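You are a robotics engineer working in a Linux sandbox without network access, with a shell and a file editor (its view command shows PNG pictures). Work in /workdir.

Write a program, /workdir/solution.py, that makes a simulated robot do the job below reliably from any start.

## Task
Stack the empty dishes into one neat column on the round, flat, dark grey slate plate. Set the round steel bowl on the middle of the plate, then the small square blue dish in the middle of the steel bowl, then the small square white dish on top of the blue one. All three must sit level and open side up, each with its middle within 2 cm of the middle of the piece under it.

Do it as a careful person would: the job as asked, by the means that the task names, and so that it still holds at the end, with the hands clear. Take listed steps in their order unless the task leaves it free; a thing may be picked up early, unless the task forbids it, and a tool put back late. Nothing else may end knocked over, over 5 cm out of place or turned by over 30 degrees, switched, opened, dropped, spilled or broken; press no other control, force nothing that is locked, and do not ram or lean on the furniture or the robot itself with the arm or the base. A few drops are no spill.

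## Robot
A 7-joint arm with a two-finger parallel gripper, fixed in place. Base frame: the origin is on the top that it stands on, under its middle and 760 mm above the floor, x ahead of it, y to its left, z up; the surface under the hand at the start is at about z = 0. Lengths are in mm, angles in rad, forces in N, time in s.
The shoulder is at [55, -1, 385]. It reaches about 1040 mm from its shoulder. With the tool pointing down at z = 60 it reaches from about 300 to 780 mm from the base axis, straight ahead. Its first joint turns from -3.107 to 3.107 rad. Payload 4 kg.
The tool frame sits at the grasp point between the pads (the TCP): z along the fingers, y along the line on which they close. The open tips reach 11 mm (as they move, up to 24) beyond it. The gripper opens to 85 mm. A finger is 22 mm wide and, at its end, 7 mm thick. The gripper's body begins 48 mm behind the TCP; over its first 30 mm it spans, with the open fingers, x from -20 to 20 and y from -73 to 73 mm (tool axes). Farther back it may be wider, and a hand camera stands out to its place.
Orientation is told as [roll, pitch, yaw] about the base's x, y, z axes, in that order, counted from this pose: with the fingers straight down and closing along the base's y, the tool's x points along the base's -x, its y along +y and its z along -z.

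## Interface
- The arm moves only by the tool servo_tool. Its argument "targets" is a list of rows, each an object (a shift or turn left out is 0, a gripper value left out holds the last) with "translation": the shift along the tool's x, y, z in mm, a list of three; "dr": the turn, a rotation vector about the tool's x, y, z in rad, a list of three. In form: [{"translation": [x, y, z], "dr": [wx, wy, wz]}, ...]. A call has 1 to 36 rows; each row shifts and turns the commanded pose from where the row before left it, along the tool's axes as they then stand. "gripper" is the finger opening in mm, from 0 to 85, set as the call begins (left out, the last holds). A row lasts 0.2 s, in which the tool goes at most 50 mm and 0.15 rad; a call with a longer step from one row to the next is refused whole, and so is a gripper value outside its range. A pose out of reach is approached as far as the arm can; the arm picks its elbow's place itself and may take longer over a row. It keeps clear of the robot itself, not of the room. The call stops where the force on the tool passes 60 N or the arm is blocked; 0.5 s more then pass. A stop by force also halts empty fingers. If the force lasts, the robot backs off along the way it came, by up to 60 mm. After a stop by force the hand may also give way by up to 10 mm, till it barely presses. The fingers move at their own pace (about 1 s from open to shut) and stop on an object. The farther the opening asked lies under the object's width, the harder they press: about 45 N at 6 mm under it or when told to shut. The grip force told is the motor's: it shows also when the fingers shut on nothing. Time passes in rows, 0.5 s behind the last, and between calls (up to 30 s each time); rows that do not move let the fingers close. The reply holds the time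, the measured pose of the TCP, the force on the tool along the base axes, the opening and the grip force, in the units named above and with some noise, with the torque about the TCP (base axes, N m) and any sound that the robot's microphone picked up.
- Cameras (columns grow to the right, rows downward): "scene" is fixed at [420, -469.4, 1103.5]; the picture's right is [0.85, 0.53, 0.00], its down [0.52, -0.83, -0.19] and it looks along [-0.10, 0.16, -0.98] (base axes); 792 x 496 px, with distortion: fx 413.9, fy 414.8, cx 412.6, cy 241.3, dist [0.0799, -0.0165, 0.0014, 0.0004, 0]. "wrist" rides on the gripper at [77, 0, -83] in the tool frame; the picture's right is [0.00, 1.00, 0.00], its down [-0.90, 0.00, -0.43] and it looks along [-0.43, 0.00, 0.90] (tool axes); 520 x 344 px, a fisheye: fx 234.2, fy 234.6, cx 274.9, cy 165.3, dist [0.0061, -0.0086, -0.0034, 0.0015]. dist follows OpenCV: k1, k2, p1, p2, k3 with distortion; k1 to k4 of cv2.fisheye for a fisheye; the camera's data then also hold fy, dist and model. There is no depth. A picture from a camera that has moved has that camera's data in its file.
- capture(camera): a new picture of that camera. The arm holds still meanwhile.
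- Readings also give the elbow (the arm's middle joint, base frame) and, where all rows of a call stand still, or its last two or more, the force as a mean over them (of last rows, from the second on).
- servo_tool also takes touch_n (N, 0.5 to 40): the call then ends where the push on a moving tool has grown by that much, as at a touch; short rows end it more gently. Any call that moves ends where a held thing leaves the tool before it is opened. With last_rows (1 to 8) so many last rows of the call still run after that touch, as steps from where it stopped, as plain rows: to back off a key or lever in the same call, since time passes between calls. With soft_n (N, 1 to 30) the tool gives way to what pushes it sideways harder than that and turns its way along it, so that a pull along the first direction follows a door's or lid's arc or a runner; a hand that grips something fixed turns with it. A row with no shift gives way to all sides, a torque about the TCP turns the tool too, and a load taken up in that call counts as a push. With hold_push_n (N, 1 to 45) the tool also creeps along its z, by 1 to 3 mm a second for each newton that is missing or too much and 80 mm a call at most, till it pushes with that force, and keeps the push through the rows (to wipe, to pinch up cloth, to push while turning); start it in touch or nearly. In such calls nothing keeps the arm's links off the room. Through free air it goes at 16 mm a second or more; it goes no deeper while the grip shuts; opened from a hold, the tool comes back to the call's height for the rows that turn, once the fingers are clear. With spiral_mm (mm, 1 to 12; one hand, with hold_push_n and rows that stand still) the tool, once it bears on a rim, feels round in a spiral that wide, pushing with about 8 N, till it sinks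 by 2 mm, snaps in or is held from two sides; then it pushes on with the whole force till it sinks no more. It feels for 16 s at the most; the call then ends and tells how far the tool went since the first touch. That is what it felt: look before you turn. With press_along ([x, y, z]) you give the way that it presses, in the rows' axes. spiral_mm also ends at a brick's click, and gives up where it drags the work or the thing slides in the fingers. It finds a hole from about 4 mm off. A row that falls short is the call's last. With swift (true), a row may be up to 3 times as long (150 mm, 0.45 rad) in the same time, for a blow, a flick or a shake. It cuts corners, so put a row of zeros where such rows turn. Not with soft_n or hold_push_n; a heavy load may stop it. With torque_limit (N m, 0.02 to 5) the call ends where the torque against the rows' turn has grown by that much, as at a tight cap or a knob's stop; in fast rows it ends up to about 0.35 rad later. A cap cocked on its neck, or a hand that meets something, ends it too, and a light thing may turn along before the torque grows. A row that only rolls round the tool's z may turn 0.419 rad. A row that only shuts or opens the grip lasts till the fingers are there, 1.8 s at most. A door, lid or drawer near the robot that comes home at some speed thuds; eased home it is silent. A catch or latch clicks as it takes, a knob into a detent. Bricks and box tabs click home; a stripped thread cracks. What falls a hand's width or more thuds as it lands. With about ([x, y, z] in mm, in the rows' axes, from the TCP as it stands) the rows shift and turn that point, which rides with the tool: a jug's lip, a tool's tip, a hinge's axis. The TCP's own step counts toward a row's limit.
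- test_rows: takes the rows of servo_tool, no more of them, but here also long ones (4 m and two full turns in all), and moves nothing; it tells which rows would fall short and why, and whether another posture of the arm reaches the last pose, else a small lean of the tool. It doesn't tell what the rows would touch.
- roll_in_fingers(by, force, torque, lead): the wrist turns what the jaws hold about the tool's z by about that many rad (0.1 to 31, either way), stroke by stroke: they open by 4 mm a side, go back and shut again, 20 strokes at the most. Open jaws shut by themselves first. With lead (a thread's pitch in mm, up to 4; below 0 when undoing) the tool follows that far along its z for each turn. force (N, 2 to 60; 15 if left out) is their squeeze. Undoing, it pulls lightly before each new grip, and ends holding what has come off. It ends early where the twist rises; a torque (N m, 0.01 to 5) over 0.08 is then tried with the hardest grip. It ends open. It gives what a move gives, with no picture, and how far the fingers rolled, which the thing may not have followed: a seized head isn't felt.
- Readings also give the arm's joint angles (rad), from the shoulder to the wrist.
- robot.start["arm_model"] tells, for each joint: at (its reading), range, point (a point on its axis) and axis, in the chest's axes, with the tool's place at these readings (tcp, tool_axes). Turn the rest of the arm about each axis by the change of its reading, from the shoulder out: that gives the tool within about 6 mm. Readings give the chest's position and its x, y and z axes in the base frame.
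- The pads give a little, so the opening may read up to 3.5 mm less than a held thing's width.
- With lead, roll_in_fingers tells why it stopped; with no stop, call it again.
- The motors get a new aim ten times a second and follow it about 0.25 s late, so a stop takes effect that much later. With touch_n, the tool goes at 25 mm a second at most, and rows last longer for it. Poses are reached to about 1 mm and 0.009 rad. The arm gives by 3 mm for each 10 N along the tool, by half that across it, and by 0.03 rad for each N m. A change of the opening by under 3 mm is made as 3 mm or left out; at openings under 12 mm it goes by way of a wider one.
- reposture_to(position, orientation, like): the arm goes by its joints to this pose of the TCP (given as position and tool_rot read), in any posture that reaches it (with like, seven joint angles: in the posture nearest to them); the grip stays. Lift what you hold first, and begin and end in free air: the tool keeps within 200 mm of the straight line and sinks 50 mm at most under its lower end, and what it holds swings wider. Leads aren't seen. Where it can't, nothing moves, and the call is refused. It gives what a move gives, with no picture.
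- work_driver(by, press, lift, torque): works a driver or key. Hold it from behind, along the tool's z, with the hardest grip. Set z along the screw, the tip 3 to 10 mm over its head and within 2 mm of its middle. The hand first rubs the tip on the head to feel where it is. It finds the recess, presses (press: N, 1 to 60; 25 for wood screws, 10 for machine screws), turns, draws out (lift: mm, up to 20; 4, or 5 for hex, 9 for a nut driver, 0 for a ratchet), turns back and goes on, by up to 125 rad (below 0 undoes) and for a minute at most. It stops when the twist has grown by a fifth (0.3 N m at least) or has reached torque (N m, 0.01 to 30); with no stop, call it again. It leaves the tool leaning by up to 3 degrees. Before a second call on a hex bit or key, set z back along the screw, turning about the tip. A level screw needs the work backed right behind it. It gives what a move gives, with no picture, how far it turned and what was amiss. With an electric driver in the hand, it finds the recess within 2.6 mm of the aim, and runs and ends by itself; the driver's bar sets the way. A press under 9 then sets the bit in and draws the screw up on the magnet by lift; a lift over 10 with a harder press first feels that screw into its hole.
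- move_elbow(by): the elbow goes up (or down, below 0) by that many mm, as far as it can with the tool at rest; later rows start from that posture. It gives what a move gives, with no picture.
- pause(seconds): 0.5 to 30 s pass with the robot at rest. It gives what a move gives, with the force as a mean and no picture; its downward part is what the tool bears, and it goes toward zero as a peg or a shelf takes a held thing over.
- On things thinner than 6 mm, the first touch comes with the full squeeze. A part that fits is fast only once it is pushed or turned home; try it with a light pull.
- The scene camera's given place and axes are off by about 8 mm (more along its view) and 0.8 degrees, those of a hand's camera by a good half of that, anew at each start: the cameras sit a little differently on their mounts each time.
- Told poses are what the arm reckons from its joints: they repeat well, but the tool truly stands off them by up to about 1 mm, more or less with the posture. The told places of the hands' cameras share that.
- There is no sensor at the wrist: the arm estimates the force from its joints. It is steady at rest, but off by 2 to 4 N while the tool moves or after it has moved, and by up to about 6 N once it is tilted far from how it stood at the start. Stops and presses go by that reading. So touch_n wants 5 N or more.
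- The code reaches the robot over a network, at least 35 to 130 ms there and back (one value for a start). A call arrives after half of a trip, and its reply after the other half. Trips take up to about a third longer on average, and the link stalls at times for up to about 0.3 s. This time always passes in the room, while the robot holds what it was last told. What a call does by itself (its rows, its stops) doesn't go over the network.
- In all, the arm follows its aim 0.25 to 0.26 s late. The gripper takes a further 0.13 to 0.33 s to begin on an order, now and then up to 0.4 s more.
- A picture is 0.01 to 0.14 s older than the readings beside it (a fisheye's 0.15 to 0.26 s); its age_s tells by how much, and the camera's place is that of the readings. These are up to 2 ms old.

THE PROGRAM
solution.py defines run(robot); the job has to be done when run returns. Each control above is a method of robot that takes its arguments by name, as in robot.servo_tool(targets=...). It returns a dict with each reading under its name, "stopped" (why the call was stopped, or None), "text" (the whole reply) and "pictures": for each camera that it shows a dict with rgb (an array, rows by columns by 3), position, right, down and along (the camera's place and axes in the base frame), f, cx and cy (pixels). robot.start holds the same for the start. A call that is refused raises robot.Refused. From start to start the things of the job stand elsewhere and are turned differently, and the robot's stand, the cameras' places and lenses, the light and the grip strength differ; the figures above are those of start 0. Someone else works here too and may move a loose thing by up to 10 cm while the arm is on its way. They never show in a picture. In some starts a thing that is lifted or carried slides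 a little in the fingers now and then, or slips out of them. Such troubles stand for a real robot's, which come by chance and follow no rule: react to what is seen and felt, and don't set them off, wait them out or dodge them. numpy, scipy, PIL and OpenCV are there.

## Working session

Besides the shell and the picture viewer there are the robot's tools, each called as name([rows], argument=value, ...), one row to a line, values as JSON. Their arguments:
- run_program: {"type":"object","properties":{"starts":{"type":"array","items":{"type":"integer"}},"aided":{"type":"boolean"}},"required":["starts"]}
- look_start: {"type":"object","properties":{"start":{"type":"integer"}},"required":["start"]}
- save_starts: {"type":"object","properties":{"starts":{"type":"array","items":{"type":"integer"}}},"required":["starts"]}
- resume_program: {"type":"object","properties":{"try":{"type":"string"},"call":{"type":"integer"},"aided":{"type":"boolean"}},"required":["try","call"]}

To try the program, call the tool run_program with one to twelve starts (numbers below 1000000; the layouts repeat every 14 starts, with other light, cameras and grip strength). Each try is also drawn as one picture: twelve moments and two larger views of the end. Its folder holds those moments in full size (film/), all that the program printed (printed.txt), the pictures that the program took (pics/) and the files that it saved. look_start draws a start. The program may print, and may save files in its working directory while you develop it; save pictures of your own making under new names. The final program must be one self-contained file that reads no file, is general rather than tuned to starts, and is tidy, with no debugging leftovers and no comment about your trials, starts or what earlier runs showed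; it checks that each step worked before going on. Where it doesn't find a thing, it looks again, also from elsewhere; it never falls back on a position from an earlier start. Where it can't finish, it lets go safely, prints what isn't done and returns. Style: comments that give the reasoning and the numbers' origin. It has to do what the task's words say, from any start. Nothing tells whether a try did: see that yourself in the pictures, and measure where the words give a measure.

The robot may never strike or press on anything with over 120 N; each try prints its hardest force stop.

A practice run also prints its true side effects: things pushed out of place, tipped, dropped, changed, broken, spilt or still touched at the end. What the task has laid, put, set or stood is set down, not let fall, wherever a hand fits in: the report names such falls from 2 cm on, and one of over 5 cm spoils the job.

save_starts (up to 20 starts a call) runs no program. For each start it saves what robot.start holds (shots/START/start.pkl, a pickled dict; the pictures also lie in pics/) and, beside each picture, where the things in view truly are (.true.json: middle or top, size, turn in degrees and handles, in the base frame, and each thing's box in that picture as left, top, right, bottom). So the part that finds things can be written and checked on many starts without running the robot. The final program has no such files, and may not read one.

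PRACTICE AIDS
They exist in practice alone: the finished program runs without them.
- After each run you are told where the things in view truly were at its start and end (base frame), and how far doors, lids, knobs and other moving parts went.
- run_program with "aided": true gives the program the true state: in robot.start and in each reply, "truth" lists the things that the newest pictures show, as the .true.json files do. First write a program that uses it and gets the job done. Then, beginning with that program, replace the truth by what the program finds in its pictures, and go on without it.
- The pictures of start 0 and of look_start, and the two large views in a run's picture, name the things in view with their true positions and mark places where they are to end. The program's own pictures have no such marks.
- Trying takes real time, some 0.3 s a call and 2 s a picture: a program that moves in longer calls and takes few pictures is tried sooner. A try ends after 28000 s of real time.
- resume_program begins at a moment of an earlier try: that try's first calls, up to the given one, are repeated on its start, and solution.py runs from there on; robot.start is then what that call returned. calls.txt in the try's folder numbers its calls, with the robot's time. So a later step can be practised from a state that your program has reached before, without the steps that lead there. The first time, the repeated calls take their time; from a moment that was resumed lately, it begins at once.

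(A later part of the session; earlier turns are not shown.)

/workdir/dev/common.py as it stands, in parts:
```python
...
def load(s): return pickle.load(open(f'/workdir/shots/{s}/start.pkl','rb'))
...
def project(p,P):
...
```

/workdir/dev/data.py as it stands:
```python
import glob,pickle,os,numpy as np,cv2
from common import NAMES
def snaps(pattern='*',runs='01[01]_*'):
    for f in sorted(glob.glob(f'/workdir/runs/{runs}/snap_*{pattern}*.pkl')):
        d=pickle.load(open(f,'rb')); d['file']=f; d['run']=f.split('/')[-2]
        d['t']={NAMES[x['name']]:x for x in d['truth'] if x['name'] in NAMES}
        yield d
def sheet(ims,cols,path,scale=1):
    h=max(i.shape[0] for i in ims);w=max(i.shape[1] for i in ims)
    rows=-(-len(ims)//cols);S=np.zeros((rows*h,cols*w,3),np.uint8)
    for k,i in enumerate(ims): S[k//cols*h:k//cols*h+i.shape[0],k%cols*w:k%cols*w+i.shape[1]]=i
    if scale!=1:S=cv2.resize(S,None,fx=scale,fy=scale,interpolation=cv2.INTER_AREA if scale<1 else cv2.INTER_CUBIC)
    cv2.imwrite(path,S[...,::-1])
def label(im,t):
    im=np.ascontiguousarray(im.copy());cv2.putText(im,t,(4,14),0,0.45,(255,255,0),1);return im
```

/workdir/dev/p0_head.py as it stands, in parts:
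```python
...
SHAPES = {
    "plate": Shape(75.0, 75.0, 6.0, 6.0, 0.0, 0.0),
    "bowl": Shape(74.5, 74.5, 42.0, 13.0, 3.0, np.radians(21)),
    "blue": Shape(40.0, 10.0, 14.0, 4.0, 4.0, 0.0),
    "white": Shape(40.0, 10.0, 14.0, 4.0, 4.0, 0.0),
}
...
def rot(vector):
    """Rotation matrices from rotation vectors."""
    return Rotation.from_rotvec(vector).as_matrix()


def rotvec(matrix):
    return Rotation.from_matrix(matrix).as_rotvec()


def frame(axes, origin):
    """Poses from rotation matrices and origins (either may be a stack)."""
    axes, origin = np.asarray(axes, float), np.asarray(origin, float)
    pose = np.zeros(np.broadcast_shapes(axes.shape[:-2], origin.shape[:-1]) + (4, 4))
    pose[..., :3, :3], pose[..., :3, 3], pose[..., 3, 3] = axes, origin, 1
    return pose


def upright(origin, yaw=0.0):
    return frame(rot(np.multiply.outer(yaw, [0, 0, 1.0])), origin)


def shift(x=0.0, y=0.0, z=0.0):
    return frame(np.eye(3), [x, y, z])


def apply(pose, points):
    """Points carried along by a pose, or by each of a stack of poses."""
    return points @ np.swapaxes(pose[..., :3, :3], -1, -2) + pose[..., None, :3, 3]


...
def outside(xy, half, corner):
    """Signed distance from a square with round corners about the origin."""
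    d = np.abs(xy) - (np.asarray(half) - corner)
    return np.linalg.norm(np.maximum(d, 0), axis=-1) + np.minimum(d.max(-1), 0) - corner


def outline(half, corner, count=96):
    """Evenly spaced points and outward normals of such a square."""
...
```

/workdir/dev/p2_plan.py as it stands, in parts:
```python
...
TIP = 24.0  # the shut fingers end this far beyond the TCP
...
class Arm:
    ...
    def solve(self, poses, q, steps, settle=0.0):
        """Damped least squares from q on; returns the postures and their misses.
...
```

View /tmp/s.png

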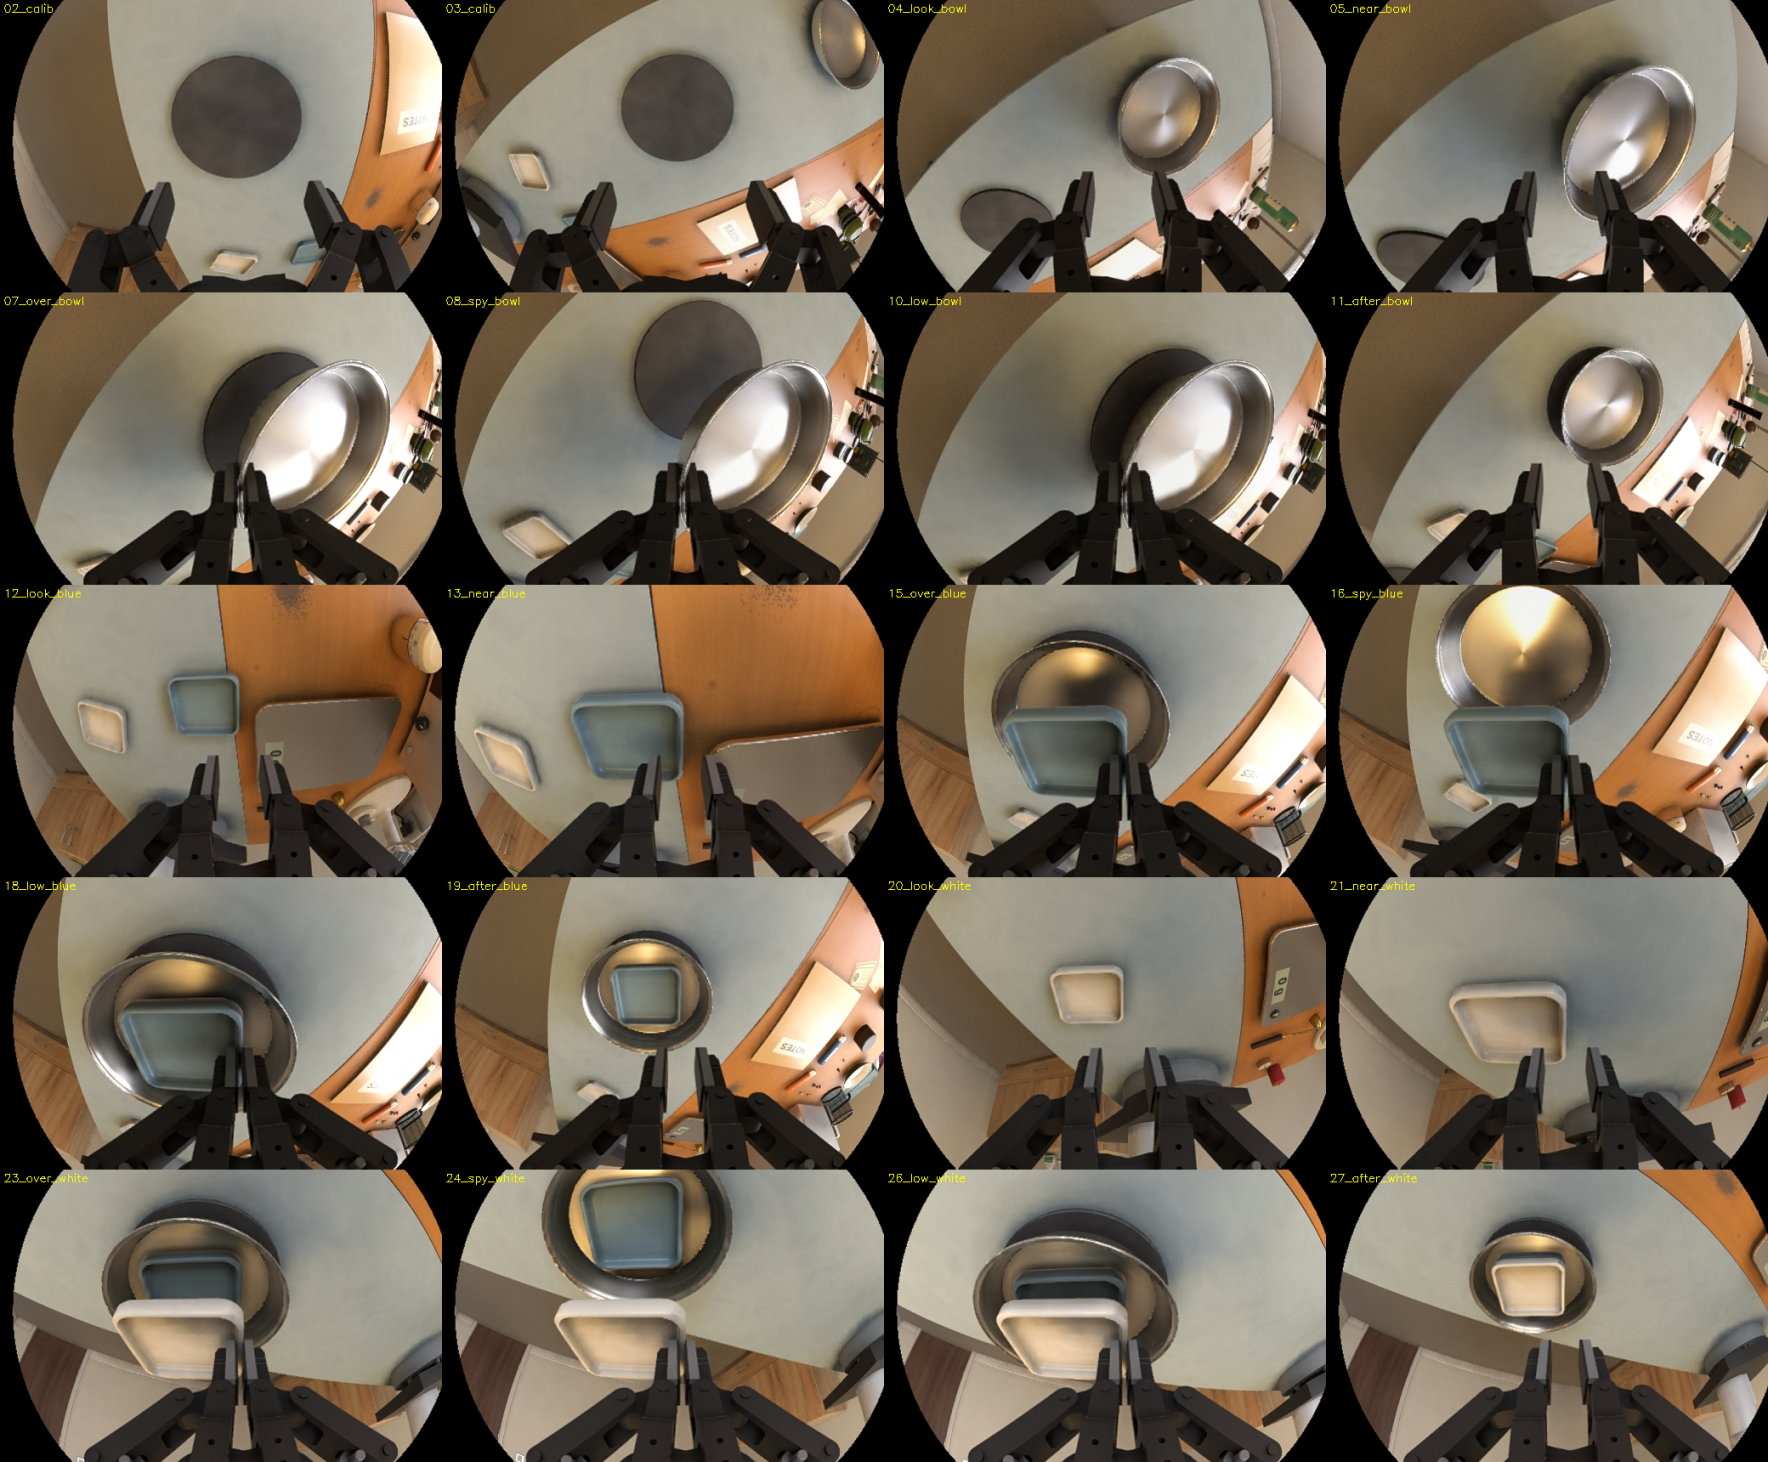

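```bash
cd /workdir/dev; python - <<'E'
from data import *
from common import *
ds=list(snaps('','011_start8'))
p=ds[0]['pic'];print({k:(v if k!='rgb' else v.shape) for k,v in p.items()})
print({k:(v if k!='rgb' else v.shape) for k,v in load(3)['pictures']['scene'].items()})
# vignette angle across starts
for s in range(0,80,8):
    p=load(s)['pictures']['wrist'];g=cv2.GaussianBlur(p['rgb'].max(2),(0,0),1);H,W=g.shape
    v,u=np.mgrid[:H,:W];r=np.hypot((u-p['cx'])/p['f'],(v-p['cy'])/p['fy'])
    prof=[(round(a,2),int(np.median(g[(r>a)&(r<a+.01)&(v<200)]))) for a in np.arange(0.9,1.3,.01) if ((r>a)&(r<a+.01)&(v<200)).any()]
    print(s,g.shape,round(p['f']),[a for a,b in prof if b<8][:1], np.round(np.linalg.inv(np.eye(3))[0,0]), p['age_s'])
# fingers on plane x=11
ims=[]
for tag in ['calib','look_bowl','look_blue','after_blue','over_blue']:
    d=[x for x in ds if x['tag']==tag][0]
    Y,Z=np.meshgrid(np.arange(-100,100,.5),np.arange(50,-80,-.5))
    P=np.stack([np.full_like(Y,11),Y,Z],-1)@d['pose'][:3,:3].T+d['pose'][:3,3]
    uv=project(d['pic'],P).astype(np.float32)
    im=cv2.remap(d['pic']['rgb'],uv[...,0],uv[...,1],1);im=(255*(im/255.)**.6).astype(np.uint8)
    im[::40,:]=im[::40,:]//2+100;im[:,::40]=im[:,::40]//2+100
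    ims.append(label(im,f"{tag} gap {d['gap']} z=50 top"))
sheet(ims,3,'/tmp/s.png')
E
```

```text
{'position': array([ 397.4, -476. ,  323.5]), 'right': array([-0.8957,  0.4446, -0.0032]), 'down': array([0.4004, 0.8098, 0.4291]), 'along': array([ 0.1933,  0.383 , -0.9033]), 'f': 234.2, 'cx': 274.9, 'cy': 165.3, 'fy': 234.6, 'dist': array([ 0.0061, -0.0086, -0.0034,  0.0015]), 'model': 'fisheye', 'age_s': 0.177, 'rgb': (344, 520, 3)}
{'position': array([ 438.5, -403.7, 1061.6]), 'right': array([0.3814, 0.9244, 0.    ]), 'down': array([ 0.9045, -0.3732, -0.2063]), 'along': array([-0.1907,  0.0787, -0.9785]), 'f': 392.4, 'cx': 412.6, 'cy': 241.3, 'fy': 393.2, 'dist': array([ 0.0799, -0.0165,  0.0014,  0.0004,  0.    ]), 'model': 'radial', 'age_s': 0.104, 'rgb': (496, 792, 3)}
0 (344, 520) 234 [np.float64(1.12)] 1.0 0.231
8 (344, 520) 234 [np.float64(1.12)] 1.0 0.184
16 (344, 520) 234 [np.float64(1.12)] 1.0 0.243
24 (344, 520) 234 [np.float64(1.12)] 1.0 0.215
32 (344, 520) 234 [np.float64(1.12)] 1.0 0.202
40 (344, 520) 234 [np.float64(1.12)] 1.0 0.211
48 (344, 520) 234 [np.float64(1.12)] 1.0 0.231
56 (344, 520) 234 [np.float64(1.12)] 1.0 0.21
64 (344, 520) 234 [np.float64(1.12)] 1.0 0.204
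72 (344, 520) 234 [np.float64(1.12)] 1.0 0.206
```

View /tmp/s.png

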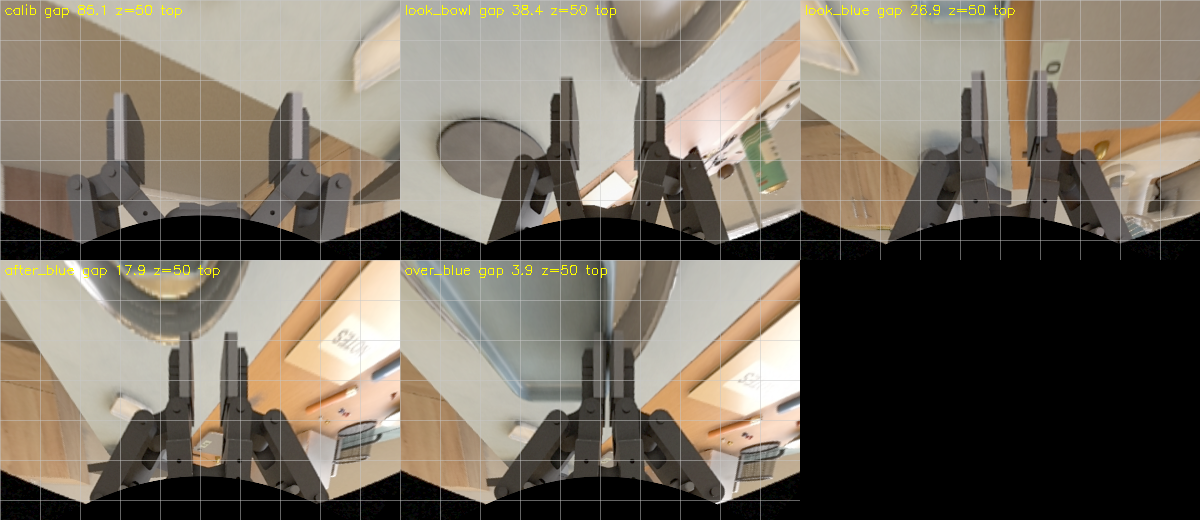

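```bash
cd /workdir/dev; cat > p1_vision.py <<'E'
# -------------------------------------------------------------------- seeing

# The rings that show as edges on each thing: (half width, height).
RINGS = {
    "plate": [(75.0, 6.0), (75.0, 0.0)],
    "bowl": [(74.5, 41.0), (60.5, 14.0)],
    "blue": [(40.0, 13.0), (36.0, 13.0), (40.0, 1.0)],
    "white": [(40.0, 13.0), (36.0, 13.0), (40.0, 1.0)],
}
# Brightness, red against blue, and green against both, from log(R, G, B).
OPPONENT = np.array([[1 / 3, 1 / 3, 1 / 3], [1, 0, -1], [-0.5, 1, -0.5]], np.float32)


def ring_points(name, count=64):
    """Points on a thing's rings, and points 1 mm further along them."""
    shape, points, ahead = SHAPES[name], [], []
    for half, z in RINGS[name]:
        point, normal = outline(half, half - (shape.half - shape.corner), count)
        points.append(point + [0, 0, z])
        ahead.append(points[-1] + np.cross([0, 0, 1.0], normal))
    return np.concatenate(points), np.concatenate(ahead)


def hidden_by(name, points, eye):
    """Which points a thing hides from the eye, both given in the thing's frame.

    A point inside it shows only through its opening; any other is hidden where
    its ray passes the outline of the rim or of the foot.
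    """
    shape, z = SHAPES[name], points[..., 2]

    def beside(level):
        level = np.maximum(level, z)
        share = (level - z) / np.maximum(eye[..., 2] - z, 1e-3)
        xy = (points + (eye - points) * share[..., None])[..., :2]
        return outside(xy, shape.half, shape.corner) + (shape.height - level) * np.tan(shape.flare)

    top, foot = beside(shape.height), beside(0.0)
    within = (foot < -1) & (z > shape.floor - 2)
    return (z < shape.height - 2) & np.where(within, top > -shape.wall, (top < 0.5) | (foot < -1))


def sample(image, uv):
    """Bilinear samples of an image at pixels given as complex numbers; 0 outside."""
    flat = uv.reshape(-1, uv.shape[-1])
    out = cv2.remap(image, flat.real.astype(np.float32), flat.imag.astype(np.float32), cv2.INTER_LINEAR)
    return out.reshape(uv.shape + image.shape[2:])


def edge_field(colour, usable):
    """Thin edges as two channels: the cosine and sine of twice their direction.

    Doubling the angle makes dark-to-light and light-to-dark alike, and lets
    clutter average to nothing. An edge well above the grain counts as one.
    """
    smooth = cv2.GaussianBlur(colour, (0, 0), 0.7)
    slope = (cv2.Sobel(smooth, -1, 1, 0) + 1j * cv2.Sobel(smooth, -1, 0, 1)) / 8
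    tensor = (slope ** 2).sum(-1) + 1e-12
    power = np.abs(tensor).astype(np.float32)
    rows, columns = np.indices(power.shape)
    here, across = columns + 1j * rows, np.sqrt(tensor / power)
    crest = usable & (power >= sample(power, here + across)) & (power >= sample(power, here - across))
    field = crest * tensor / (power + 6 * np.median(power[usable]) + 0.012 ** 2)
    return np.dstack([field.real, field.imag]).astype(np.float32)


class View:
    """One picture: its camera, colours and edges."""

    def __init__(self, picture, correction=np.eye(4), gap=None):
        self.lens, self.gap = picture, gap
        axes = np.column_stack([picture[key] for key in ("right", "down", "along")])
        self.told = frame(rot(rotvec(axes)), picture["position"])
        self.pose = self.told @ correction
        # In logarithms a colour cast or the light's strength is a mere offset.
        self.colour = np.log(picture["rgb"].astype(np.float32) + 16) @ OPPONENT.T
        usable = np.ones(self.colour.shape[:2], bool)
        if gap is not None:
            rows, columns = np.indices(usable.shape)
            usable = np.hypot(columns - picture["cx"], rows - picture["cy"]) < 1.09 * picture["f"]
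        self.usable = usable.astype(np.float32)
        self.edges = edge_field(self.colour, usable)

    def pixels(self, points):
        """Pixels (column + 1j * row) of points in the camera's frame."""
        k, x, y, z = self.lens["dist"], points[..., 0], points[..., 1], points[..., 2]
        if self.lens["model"] == "fisheye":
            r = np.hypot(x, y) + 1e-9
            angle = np.minimum(np.arctan2(r, z), 1.4)
            scale = angle * np.polyval([*k[::-1], 1], angle ** 2) / r
            x, y = x * scale, y * scale
        else:
            x, y = x / np.maximum(z, 1), y / np.maximum(z, 1)
            rr = x * x + y * y
            scale = np.polyval([k[4], k[1], k[0], 1], np.minimum(rr, 2))
            x, y = (x * scale + 2 * k[2] * x * y + k[3] * (rr + 2 * x * x),
                    y * scale + 2 * k[3] * x * y + k[2] * (rr + 2 * y * y))
        return self.lens["cx"] + self.lens["f"] * x + 1j * (self.lens["cy"] + self.lens["fy"] * y)

    def project(self, points):
        return self.pixels(apply(np.linalg.inv(self.pose), points))


E
cat > vis.py <<'E'
import numpy as np
def build(*parts):
    G={}
    exec(''.join(open(f'/workdir/dev/{p}.py').read() for p in parts),G);return G
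E
python - <<'E'
from data import *
from vis import build
globals().update(build('p0_head','p1_vision'))
ims=[]
def show(v):
    f=v.edges[...,0]+1j*v.edges[...,1]
    hsv=np.dstack([(np.angle(f)%(2*np.pi))*90/np.pi,np.full(f.shape,160),np.abs(f)*255]).astype(np.uint8)
    return cv2.cvtColor(hsv,cv2.COLOR_HSV2RGB)
for run,tag in [('011_start8','look_blue'),('011_start3','look_blue'),('010_start7','look_white'),('011_start5','over_white'),('011_start6','look_bowl'),('010_start4','after_blue')]:
    d=next(snaps(tag,run));v=View(d['pic'],gap=d['gap'])
    ims+=[d['pic']['rgb'][40:280,120:420],show(v)[40:280,120:420]]
sheet(ims,4,'/tmp/s.png',1.5)
E
```

```text
(no output)
```

View /tmp/s.png

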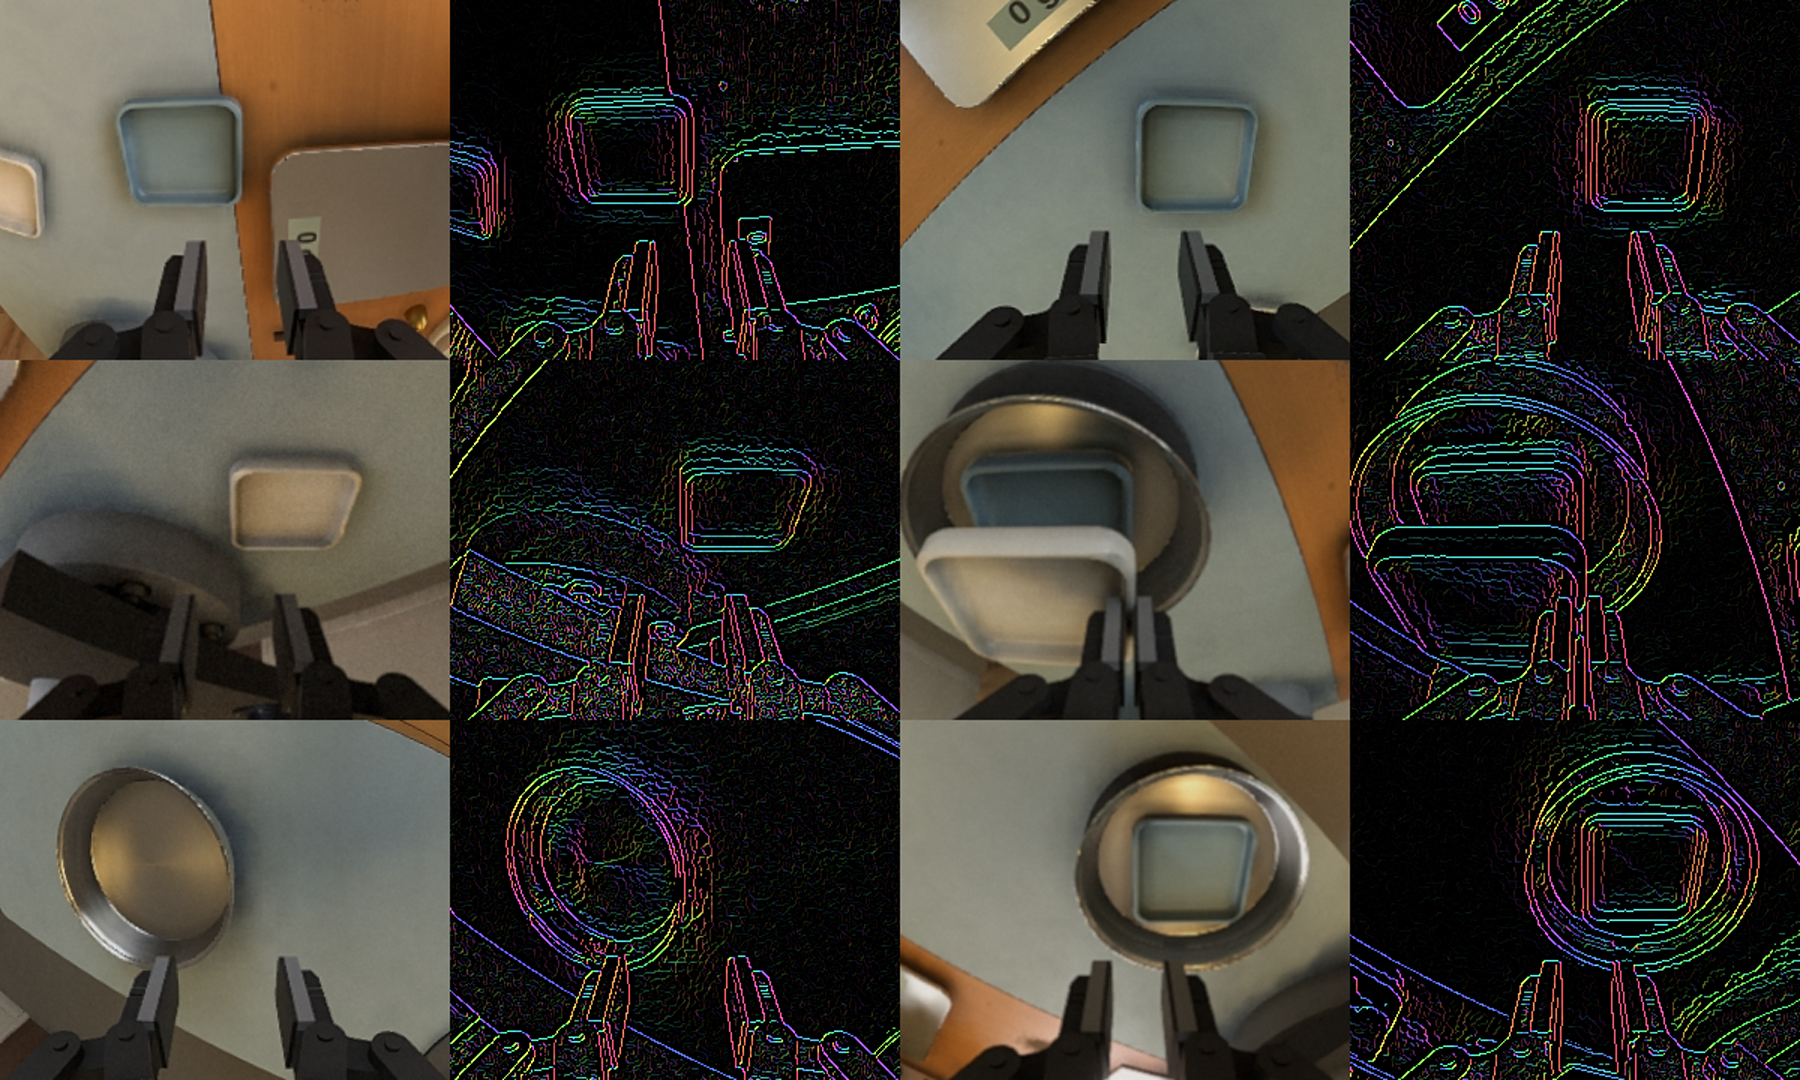

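```bash
cd /workdir/dev; python - <<'E'
s=open('p1_vision.py').read()
a=s.index('def edge_field');b=s.index('    def pixels')
s=s[:a]+'''def edge_field(colour, usable):
    """Thin edges as two channels: the cosine and sine of twice their direction.

    Doubling the angle makes dark-to-light and light-to-dark alike, and lets
    clutter average to nothing. An edge counts by how far it stands out from
    the slope 2 pixels aside, which drops soft shadows, and as one at the most.
    """
    smooth = cv2.GaussianBlur(colour, (0, 0), 0.7)
    slope = (cv2.Sobel(smooth, -1, 1, 0) + 1j * cv2.Sobel(smooth, -1, 0, 1)) / 8
    tensor = (slope ** 2).sum(-1) + 1e-12
    steep = np.sqrt(np.abs(tensor)).astype(np.float32)
    rows, columns = np.indices(steep.shape)
    across = np.sqrt(tensor) / steep
    aside = [sample(steep, columns + 1j * rows + step * across) for step in (1, -1, 2, -2)]
    crest = usable & (steep >= aside[0]) & (steep >= aside[1])
    power = crest * np.maximum(steep - (aside[2] + aside[3]) / 2, 0) ** 2
    field = across ** 2 * power / (power + (0.005 + np.median(steep[usable])) ** 2)
    return np.dstack([field.real, field.imag]).astype(np.float32)


def agreement(edges, uv, normal):
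    """How well the edges at pixels agree with the normals there, from -1 to 1."""
    found = sample(edges, uv)
    return found[..., 0] * (normal ** 2).real + found[..., 1] * (normal ** 2).imag


class View:
    """One picture: its camera, colours and edges."""

    def __init__(self, picture, correction=np.eye(4), tool=None, gap=0.0):
        self.lens = picture
        axes = np.column_stack([picture[key] for key in ("right", "down", "along")])
        self.told = frame(rot(rotvec(axes)), picture["position"])
        self.pose = self.told @ correction
        # In logarithms a colour cast or the light's strength is a mere offset.
        self.colour = np.log(picture["rgb"].astype(np.float32) + 16) @ OPPONENT.T
        usable = np.ones(self.colour.shape[:2], bool) if tool is None else self.past_fingers(tool, gap)
        self.usable = usable.astype(np.float32)
        self.edges = edge_field(self.colour, usable)

    def past_fingers(self, tool, gap):
        """Pixels inside the fisheye's circle (1.12 rad) that the gripper does not cover.

        Rays are met with the plane of the fingers' near faces, x = 11 mm in the
        tool frame, on which the outline of pads and links was measured.
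        """
        rows, columns = np.indices(self.colour.shape[:2])
        d = (columns - self.lens["cx"] + 1j * (rows - self.lens["cy"])) / self.lens["f"]
        level = d * np.sinc(np.abs(d) / np.pi)
        camera = np.linalg.inv(tool) @ self.pose
        rays = np.dstack([level.real, level.imag, np.cos(np.abs(d))]) @ camera[:3, :3].T
        met = camera[:3, 3] + rays * (11 - camera[0, 3]) / np.minimum(rays[..., :1], -1e-3)
        y, back = np.abs(met[..., 1]), TIP - gap ** 2 / 600 - met[..., 2]
        pads = (back > -3) & (y > gap / 3 - 5) & (y < gap / 2 + 17)
        links = (back > 33) & (y < gap / 2 + 0.9 * back)
        return (np.abs(d) < 1.09) & ~pads & ~links

'''+s[b:]
s+='''    def trace(self, name, poses, blockers=(), count=64):
        """Pixels and normals of a thing's rings at each pose, and which of them show."""
        points, ahead = ring_points(name, count)
        world, eye = apply(poses, points), self.pose[None, :3, 3]
        uv = self.project(world)
        along = self.project(apply(poses, ahead)) - uv
        shown = (sample(self.usable, uv) > 0.9) & ~hidden_by(name, points, apply(np.linalg.inv(poses), eye))
        for other, pose in blockers:
            back = np.linalg.inv(pose)
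            shown &= ~hidden_by(other, apply(back, world), apply(back, eye))
        return uv, 1j * along / (np.abs(along) + 1e-9), shown


def twist(values):
    """Poses from shifts (the first three values) and rotation vectors."""
    return frame(rot(values[..., 3:]), values[..., :3])


def fit(sights, place, values, widths):
    """Pull model rings onto nearby edges; returns the values and the support.

    sights lists (view, name, blockers); place turns a stack of values into a
    stack of poses for each sight. The values are scaled so that each is
    expected within about 1, which holds those that the edges leave open. widths
    is how far (pixels) each round looks across a ring. The support is the share
    of the shown ring that lies on an edge.
    """
    nudges = np.r_[np.zeros((1, len(values))), 1e-3 * np.eye(len(values))]
    for width in widths:
        offsets = np.linspace(-2.5, 2.5, 1 + 2 * int(5 * width)) * width
        normal_matrix, pull, found = np.eye(len(values)), -values, []
        for (view, name, blockers), poses in zip(sights, place(values + nudges)):
            uv, normal, shown = view.trace(name, poses, blockers)
            uv, normal = uv[:, shown[0]], normal[0, shown[0]]
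            if not len(normal):
                continue
            strength = agreement(view.edges, uv[0, :, None] + offsets * normal[:, None], normal[:, None])
            strength = np.maximum(strength, 0) * np.exp(-0.5 * (offsets / width) ** 2)
            miss = strength ** 4 @ offsets / ((strength ** 4).sum(1) + 1e-9)
            slope = ((uv[1:] - uv[0]) / normal).real / 1e-3
            weight = strength.max(1) / (2 * width) ** 2
            normal_matrix += slope * weight @ slope.T
            pull = pull + slope * weight @ miss
            found.extend(strength.max(1))
        values = values + np.linalg.solve(normal_matrix, pull)
    return values, np.sum(found) / (len(found) + 10)


'''
s=s.replace('''apply(np.linalg.inv(self.pose), points))


    def trace''','''apply(np.linalg.inv(self.pose), points))

    def trace''')
open('p1_vision.py','w').write(s)
E
cat > cal.py <<'E'
from data import *
from vis import build
G=build('p0_head','p1_vision','p2_plan');globals().update(G)
np.set_printoptions(precision=2,suppress=True,linewidth=150)
def tpose(x,name): return upright(np.array(x['centre'])-[0,0,SHAPES[name].height/2],np.radians(x['yaw']))
RUNS=sorted(os.path.basename(r) for r in glob.glob('/workdir/runs/01[01]_*'))
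SP=np.array([3,3,4,.005,.005,.005])
def calib(run,off=(0,0)):
    ds=list(snaps('calib',run));vs=[View(d['pic'],tool=d['pose'],gap=d['gap']) for d in ds]
    P=shift(*off,0)@tpose(ds[0]['t']['plate'],'plate')
    def place(v):
        plate=P@frame(np.eye(3),np.c_[v[:,6:]*10,0*v[:,0]])
        return [w.told@np.linalg.inv(w.told@twist(v[:,:6]*SP))@plate for w in vs]
    v,sup=fit([(w,'plate',()) for w in vs],place,np.zeros(8),[8,8,6,4,3,2,1.5,1.5,1,1,1])
    return twist(v[:6]*SP),v,sup,(P@shift(*v[6:]*10))[:2,3]-ds[0]['t']['plate']['centre'][:2]
if __name__=='__main__':
    out={}
    for r in RUNS:
        c,v,sup,e=calib(r);out[r]=c
        print(r,v[:3]*SP[:3],np.degrees(v[3:6]*SP[3:]),'plate err',e,round(sup,2))
    pickle.dump(out,open('corr.pkl','wb'))
E
python cal.py
```

```text
010_start0 [-0.24 -1.24  5.76] [-0.1  -0.01  0.  ] plate err [-0.6  -1.14] 0.73
010_start11 [ 1.86  0.65 -9.89] [0.01 0.11 0.03] plate err [ 0.79 -0.54] 0.77
010_start4 [-1.64 -1.25  1.21] [-0.01  0.01  0.03] plate err [0.31 1.02] 0.71
010_start7 [-0.62 -0.22 -0.33] [0.02 0.08 0.05] plate err [0.19 0.8 ] 0.74
011_start2 [2.09 3.38 0.45] [-0.23  0.13  0.04] plate err [-0.45 -0.84] 0.75
011_start3 [-3.24 -0.36 -6.71] [-0.01 -0.01  0.04] plate err [ 0.71 -1.05] 0.73
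011_start5 [ 1.63 -1.8  -9.37] [0.02 0.17 0.07] plate err [-0.26 -1.07] 0.73
011_start6 [ 2.48 -1.   -7.16] [0.08 0.1  0.01] plate err [-0.14 -1.2 ] 0.76
011_start8 [-2.76 -1.18 -2.61] [-0.14 -0.04  0.02] plate err [-0.89 -0.24] 0.75
011_start9 [ 2.3  -2.41 -0.61] [0.05 0.17 0.05] plate err [-0.67 -0.81] 0.76
```

```bash
cd /workdir/dev; cat > tomo.py <<'E'
from cal import *
corr=pickle.load(open('corr.pkl','rb'))
acc={}
grids={'plate':(np.arange(68,82,.25),np.arange(12,-5,-.25)),'bowl':(np.arange(54,82,.25),np.arange(48,-4,-.25)),'blue':(np.arange(28,46,.25),np.arange(20,-5,-.25)),'white':(np.arange(28,46,.25),np.arange(20,-5,-.25))}
for d in snaps():
    if d['pic']['model']!='fisheye' or d['held']: continue
    v=None
    for name,x in d['t'].items():
        if x['tilt']>0 or x['foot_top_z'][0]>1: continue
        if name=='plate' and d['tag']!='calib': continue
        P=tpose(x,name)
        if v is None: v=View(d['pic'],corr[d['run']],d['pose'],d['gap'])
        if np.linalg.norm(P[:3,3]-v.pose[:3,3])>300: continue
        val,sup=fit([(v,name,())],lambda a:[P@twist(np.c_[a[:,:2],0*a,0*a[:,:1]][:,:6]*1)],np.zeros(2),[1.5,1,1])
        P=P@shift(*val,0)
        H,Z=grids[name];sh=SHAPES[name]
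        pt,n=outline(sh.half,sh.corner,48)
        if name in('blue','white'):
            k=np.abs(n).max(1)>.999;pt,n=pt[k],n[k]
        pts=pt+(H[None,:,None,None]-sh.half)*n+Z[:,None,None,None]*np.array([0,0,1.])
        uv=v.project(apply(P,pts));al=v.project(apply(P,pts+np.cross([0,0,1.],n)))-uv
        a=agreement(v.edges,uv,1j*al/abs(al))*sample(v.usable,uv)
        eye=apply(np.linalg.inv(P),v.pose[None,:3,3])[0]
        ang=np.degrees(np.arctan2(((eye-pt)*n).sum(1),eye[2]-sh.height))
        A=acc.setdefault(name,dict(a=[],ang=[]))
        ok=sample(v.usable,uv[len(Z)//2,len(H)//2][None])[0]>.9
        A['a'].append(a[...,ok].astype(np.float16));A['ang'].append(ang[ok])
rows=[]
for name,A in acc.items():
    a=np.concatenate(A['a'],-1).astype(np.float32);ang=np.concatenate(A['ang']);H,Z=grids[name];ims=[]
    for lo,hi in [(-70,-40),(-40,-20),(-20,0),(0,15),(15,30),(30,60),(-90,90)]:
        k=(ang>lo)&(ang<=hi);m=a[...,k].mean(-1) if k.any() else a[...,0]*0
        sc=2 if name=='bowl' else 3
        im=cv2.resize(cv2.applyColorMap((np.clip(m/max(m.max(),.3),0,1)*255).astype(np.uint8),cv2.COLORMAP_VIRIDIS)[...,::-1],None,fx=sc,fy=sc)
        for h in H[H%5==0]: im[:,int((h-H[0])*4*sc+sc/2)]=255
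        for z in Z[Z%5==0]: im[int((Z[0]-z)*4*sc+sc/2)]=255
        ims.append(label(im,f'{name} {lo}..{hi} n{k.sum()} {m.max():.2f}'))
    r=np.concatenate([np.pad(i,((0,4),(0,230-i.shape[1]),(0,0))) for i in ims],1);rows.append(r)
cv2.imwrite('/tmp/s.png',np.concatenate(rows)[...,::-1])
E
time python tomo.py
```

```text
Traceback (most recent call last):
  File "/workdir/dev/tomo.py", line 14, in <module>
    val,sup=fit([(v,name,())],lambda a:[P@twist(np.c_[a[:,:2],0*a,0*a[:,:1]][:,:6]*1)],np.zeros(2),[1.5,1,1])
            ~~~^^^^^^^^^^^^^^^^^^^^^^^^^^^^^^^^^^^^^^^^^^^^^^^^^^^^^^^^^^^^^^^^^^^^^^^^^^^^^^^^^^^^^^^^^^^^^^
  File "<string>", line 255, in fit
  File "/workdir/dev/tomo.py", line 14, in <lambda>
    val,sup=fit([(v,name,())],lambda a:[P@twist(np.c_[a[:,:2],0*a,0*a[:,:1]][:,:6]*1)],np.zeros(2),[1.5,1,1])
                                          ~~~~~^^^^^^^^^^^^^^^^^^^^^^^^^^^^^^^^^^^^^^
  File "<string>", line 239, in twist
  File "<string>", line 34, in rot
  File "scipy/spatial/transform/_rotation.pyx", line 1280, in scipy.spatial.transform._rotation.Rotation.from_rotvec
ValueError: Expected `rot_vec` to have shape (3,) or (N, 3), got (3, 2)

real	0m1.096s
user	0m0.992s
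sys	0m0.166s
```

View /tmp/s.png

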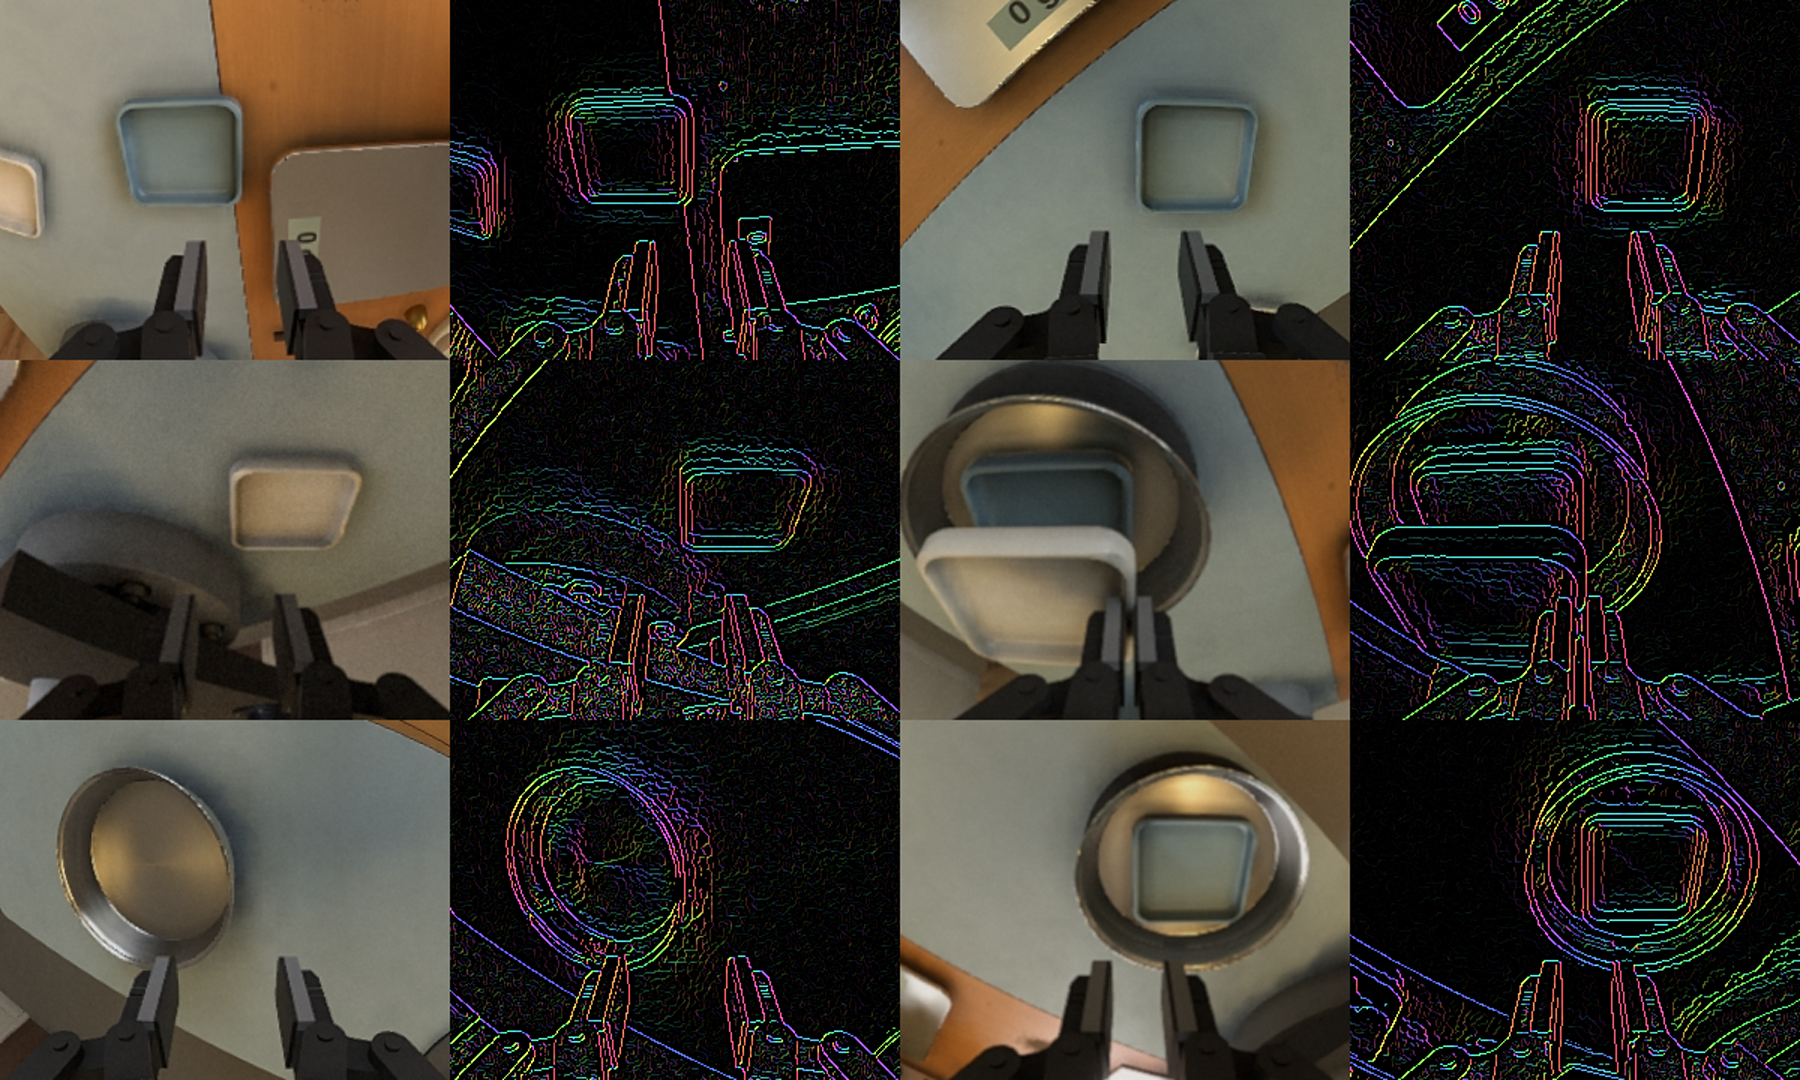

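```bash
cd /workdir/dev; sed -i 's/np.c_\[a\[:,:2\],0\*a,0\*a\[:,:1\]\]\[:,:6\]\*1/np.c_[a,0*a,0*a]/' tomo.py; rm /tmp/s.png; time python tomo.py
```

```text
real	0m21.628s
user	0m21.188s
sys	0m1.263s
```

View /tmp/s.png

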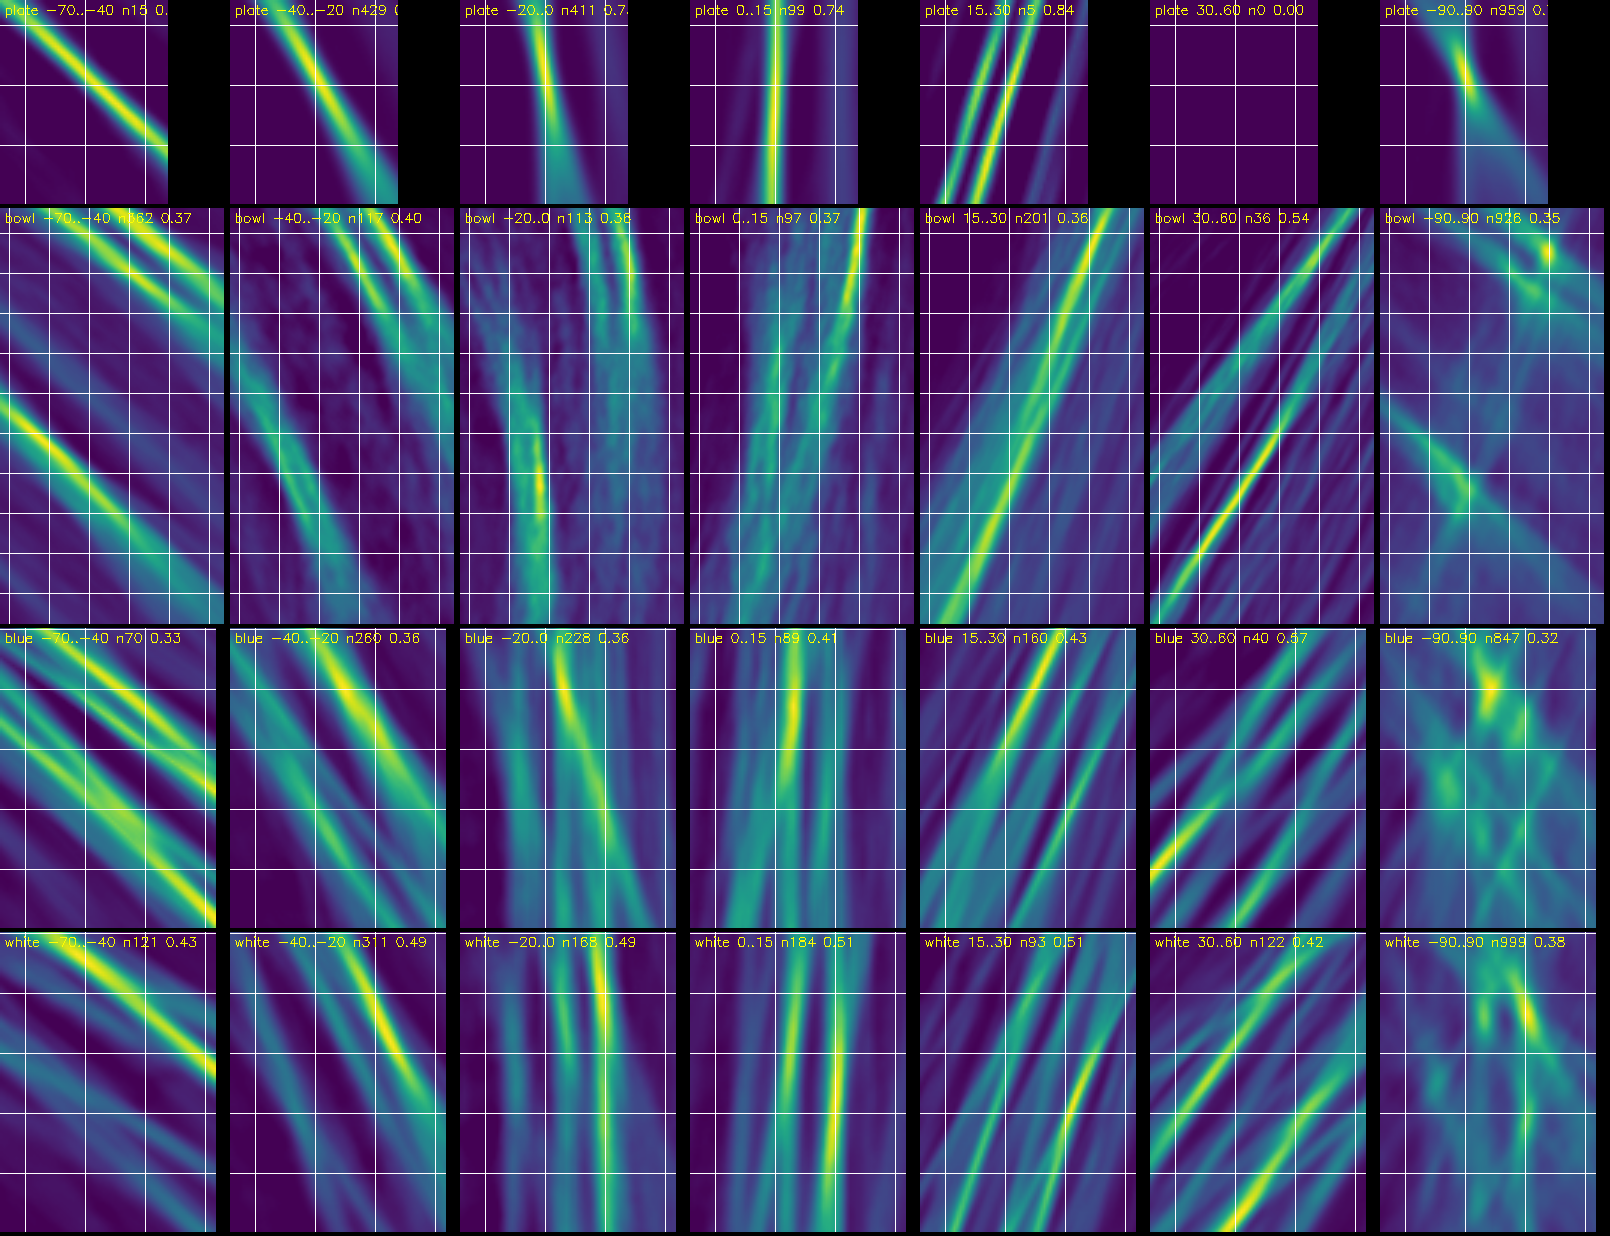

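```bash
cd /workdir/dev; cat > prof.py <<'E'
from cal import *
corr=pickle.load(open('corr.pkl','rb'))
off={r:calib(r)[3] for r in RUNS}
acc={}
for d in snaps():
    if d['pic']['model']!='fisheye' or d['held']: continue
    v=None
    for name,x in d['t'].items():
        if x['tilt']>0 or x['foot_top_z'][0]>1 or name=='plate': continue
        P=shift(*off[d['run']],0)@tpose(x,name)
        if v is None: v=View(d['pic'],corr[d['run']],d['pose'],d['gap'])
        if np.linalg.norm(P[:3,3]-v.pose[:3,3])>260: continue
        sh=SHAPES[name];H=np.arange(-25,20,.25) if name!='bowl' else np.arange(-45,25,.25)
        pt,n=outline(sh.half,sh.corner,24)
        if name in('blue','white'):
            k=np.abs(n).max(1)>.999;pt,n=pt[k],n[k]
        pts=pt[:,None]+H[None,:,None]*n[:,None]+[0,0,sh.height]
        uv=v.project(apply(P,pts));im=cv2.remap(d['pic']['rgb'],uv.real.astype(np.float32),uv.imag.astype(np.float32),cv2.INTER_CUBIC)
        ok=sample(v.usable,uv).min(1)>.9
        eye=apply(np.linalg.inv(P),v.pose[None,:3,3])[0]
        ang=np.degrees(np.arctan2(((eye-pt)*n).sum(1),eye[2]-sh.height))
        A=acc.setdefault(name,[]);A+=[(a,i) for a,i,o in zip(ang,im,ok) if o]
cols=[]
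for name in ['blue','white','bowl']:
    A=sorted(acc[name],key=lambda t:t[0]);im=np.array([i for a,i in A]);ang=np.array([a for a,i in A])
    rows=[]
    for a in np.arange(-55,45,.125):
        rows.append(im[np.argmin(abs(ang-a))] if abs(ang-a).min()<1 else im[0]*0)
    im=cv2.resize(np.array(rows),None,fx=2.5,fy=1,interpolation=cv2.INTER_LINEAR)
    im=(np.clip(im*1.3,0,255)).astype(np.uint8)
    for k in range(0,im.shape[1],50): im[::4,k]=(255,0,0)
    for k in range(40,800,80): im[k,::4]=(255,0,0)
    cols.append(label(im,name))
cv2.imwrite('/tmp/s.png',np.concatenate(cols,1)[...,::-1])
E
time python prof.py
```

```text
real	0m12.877s
user	0m10.973s
sys	0m2.676s
```

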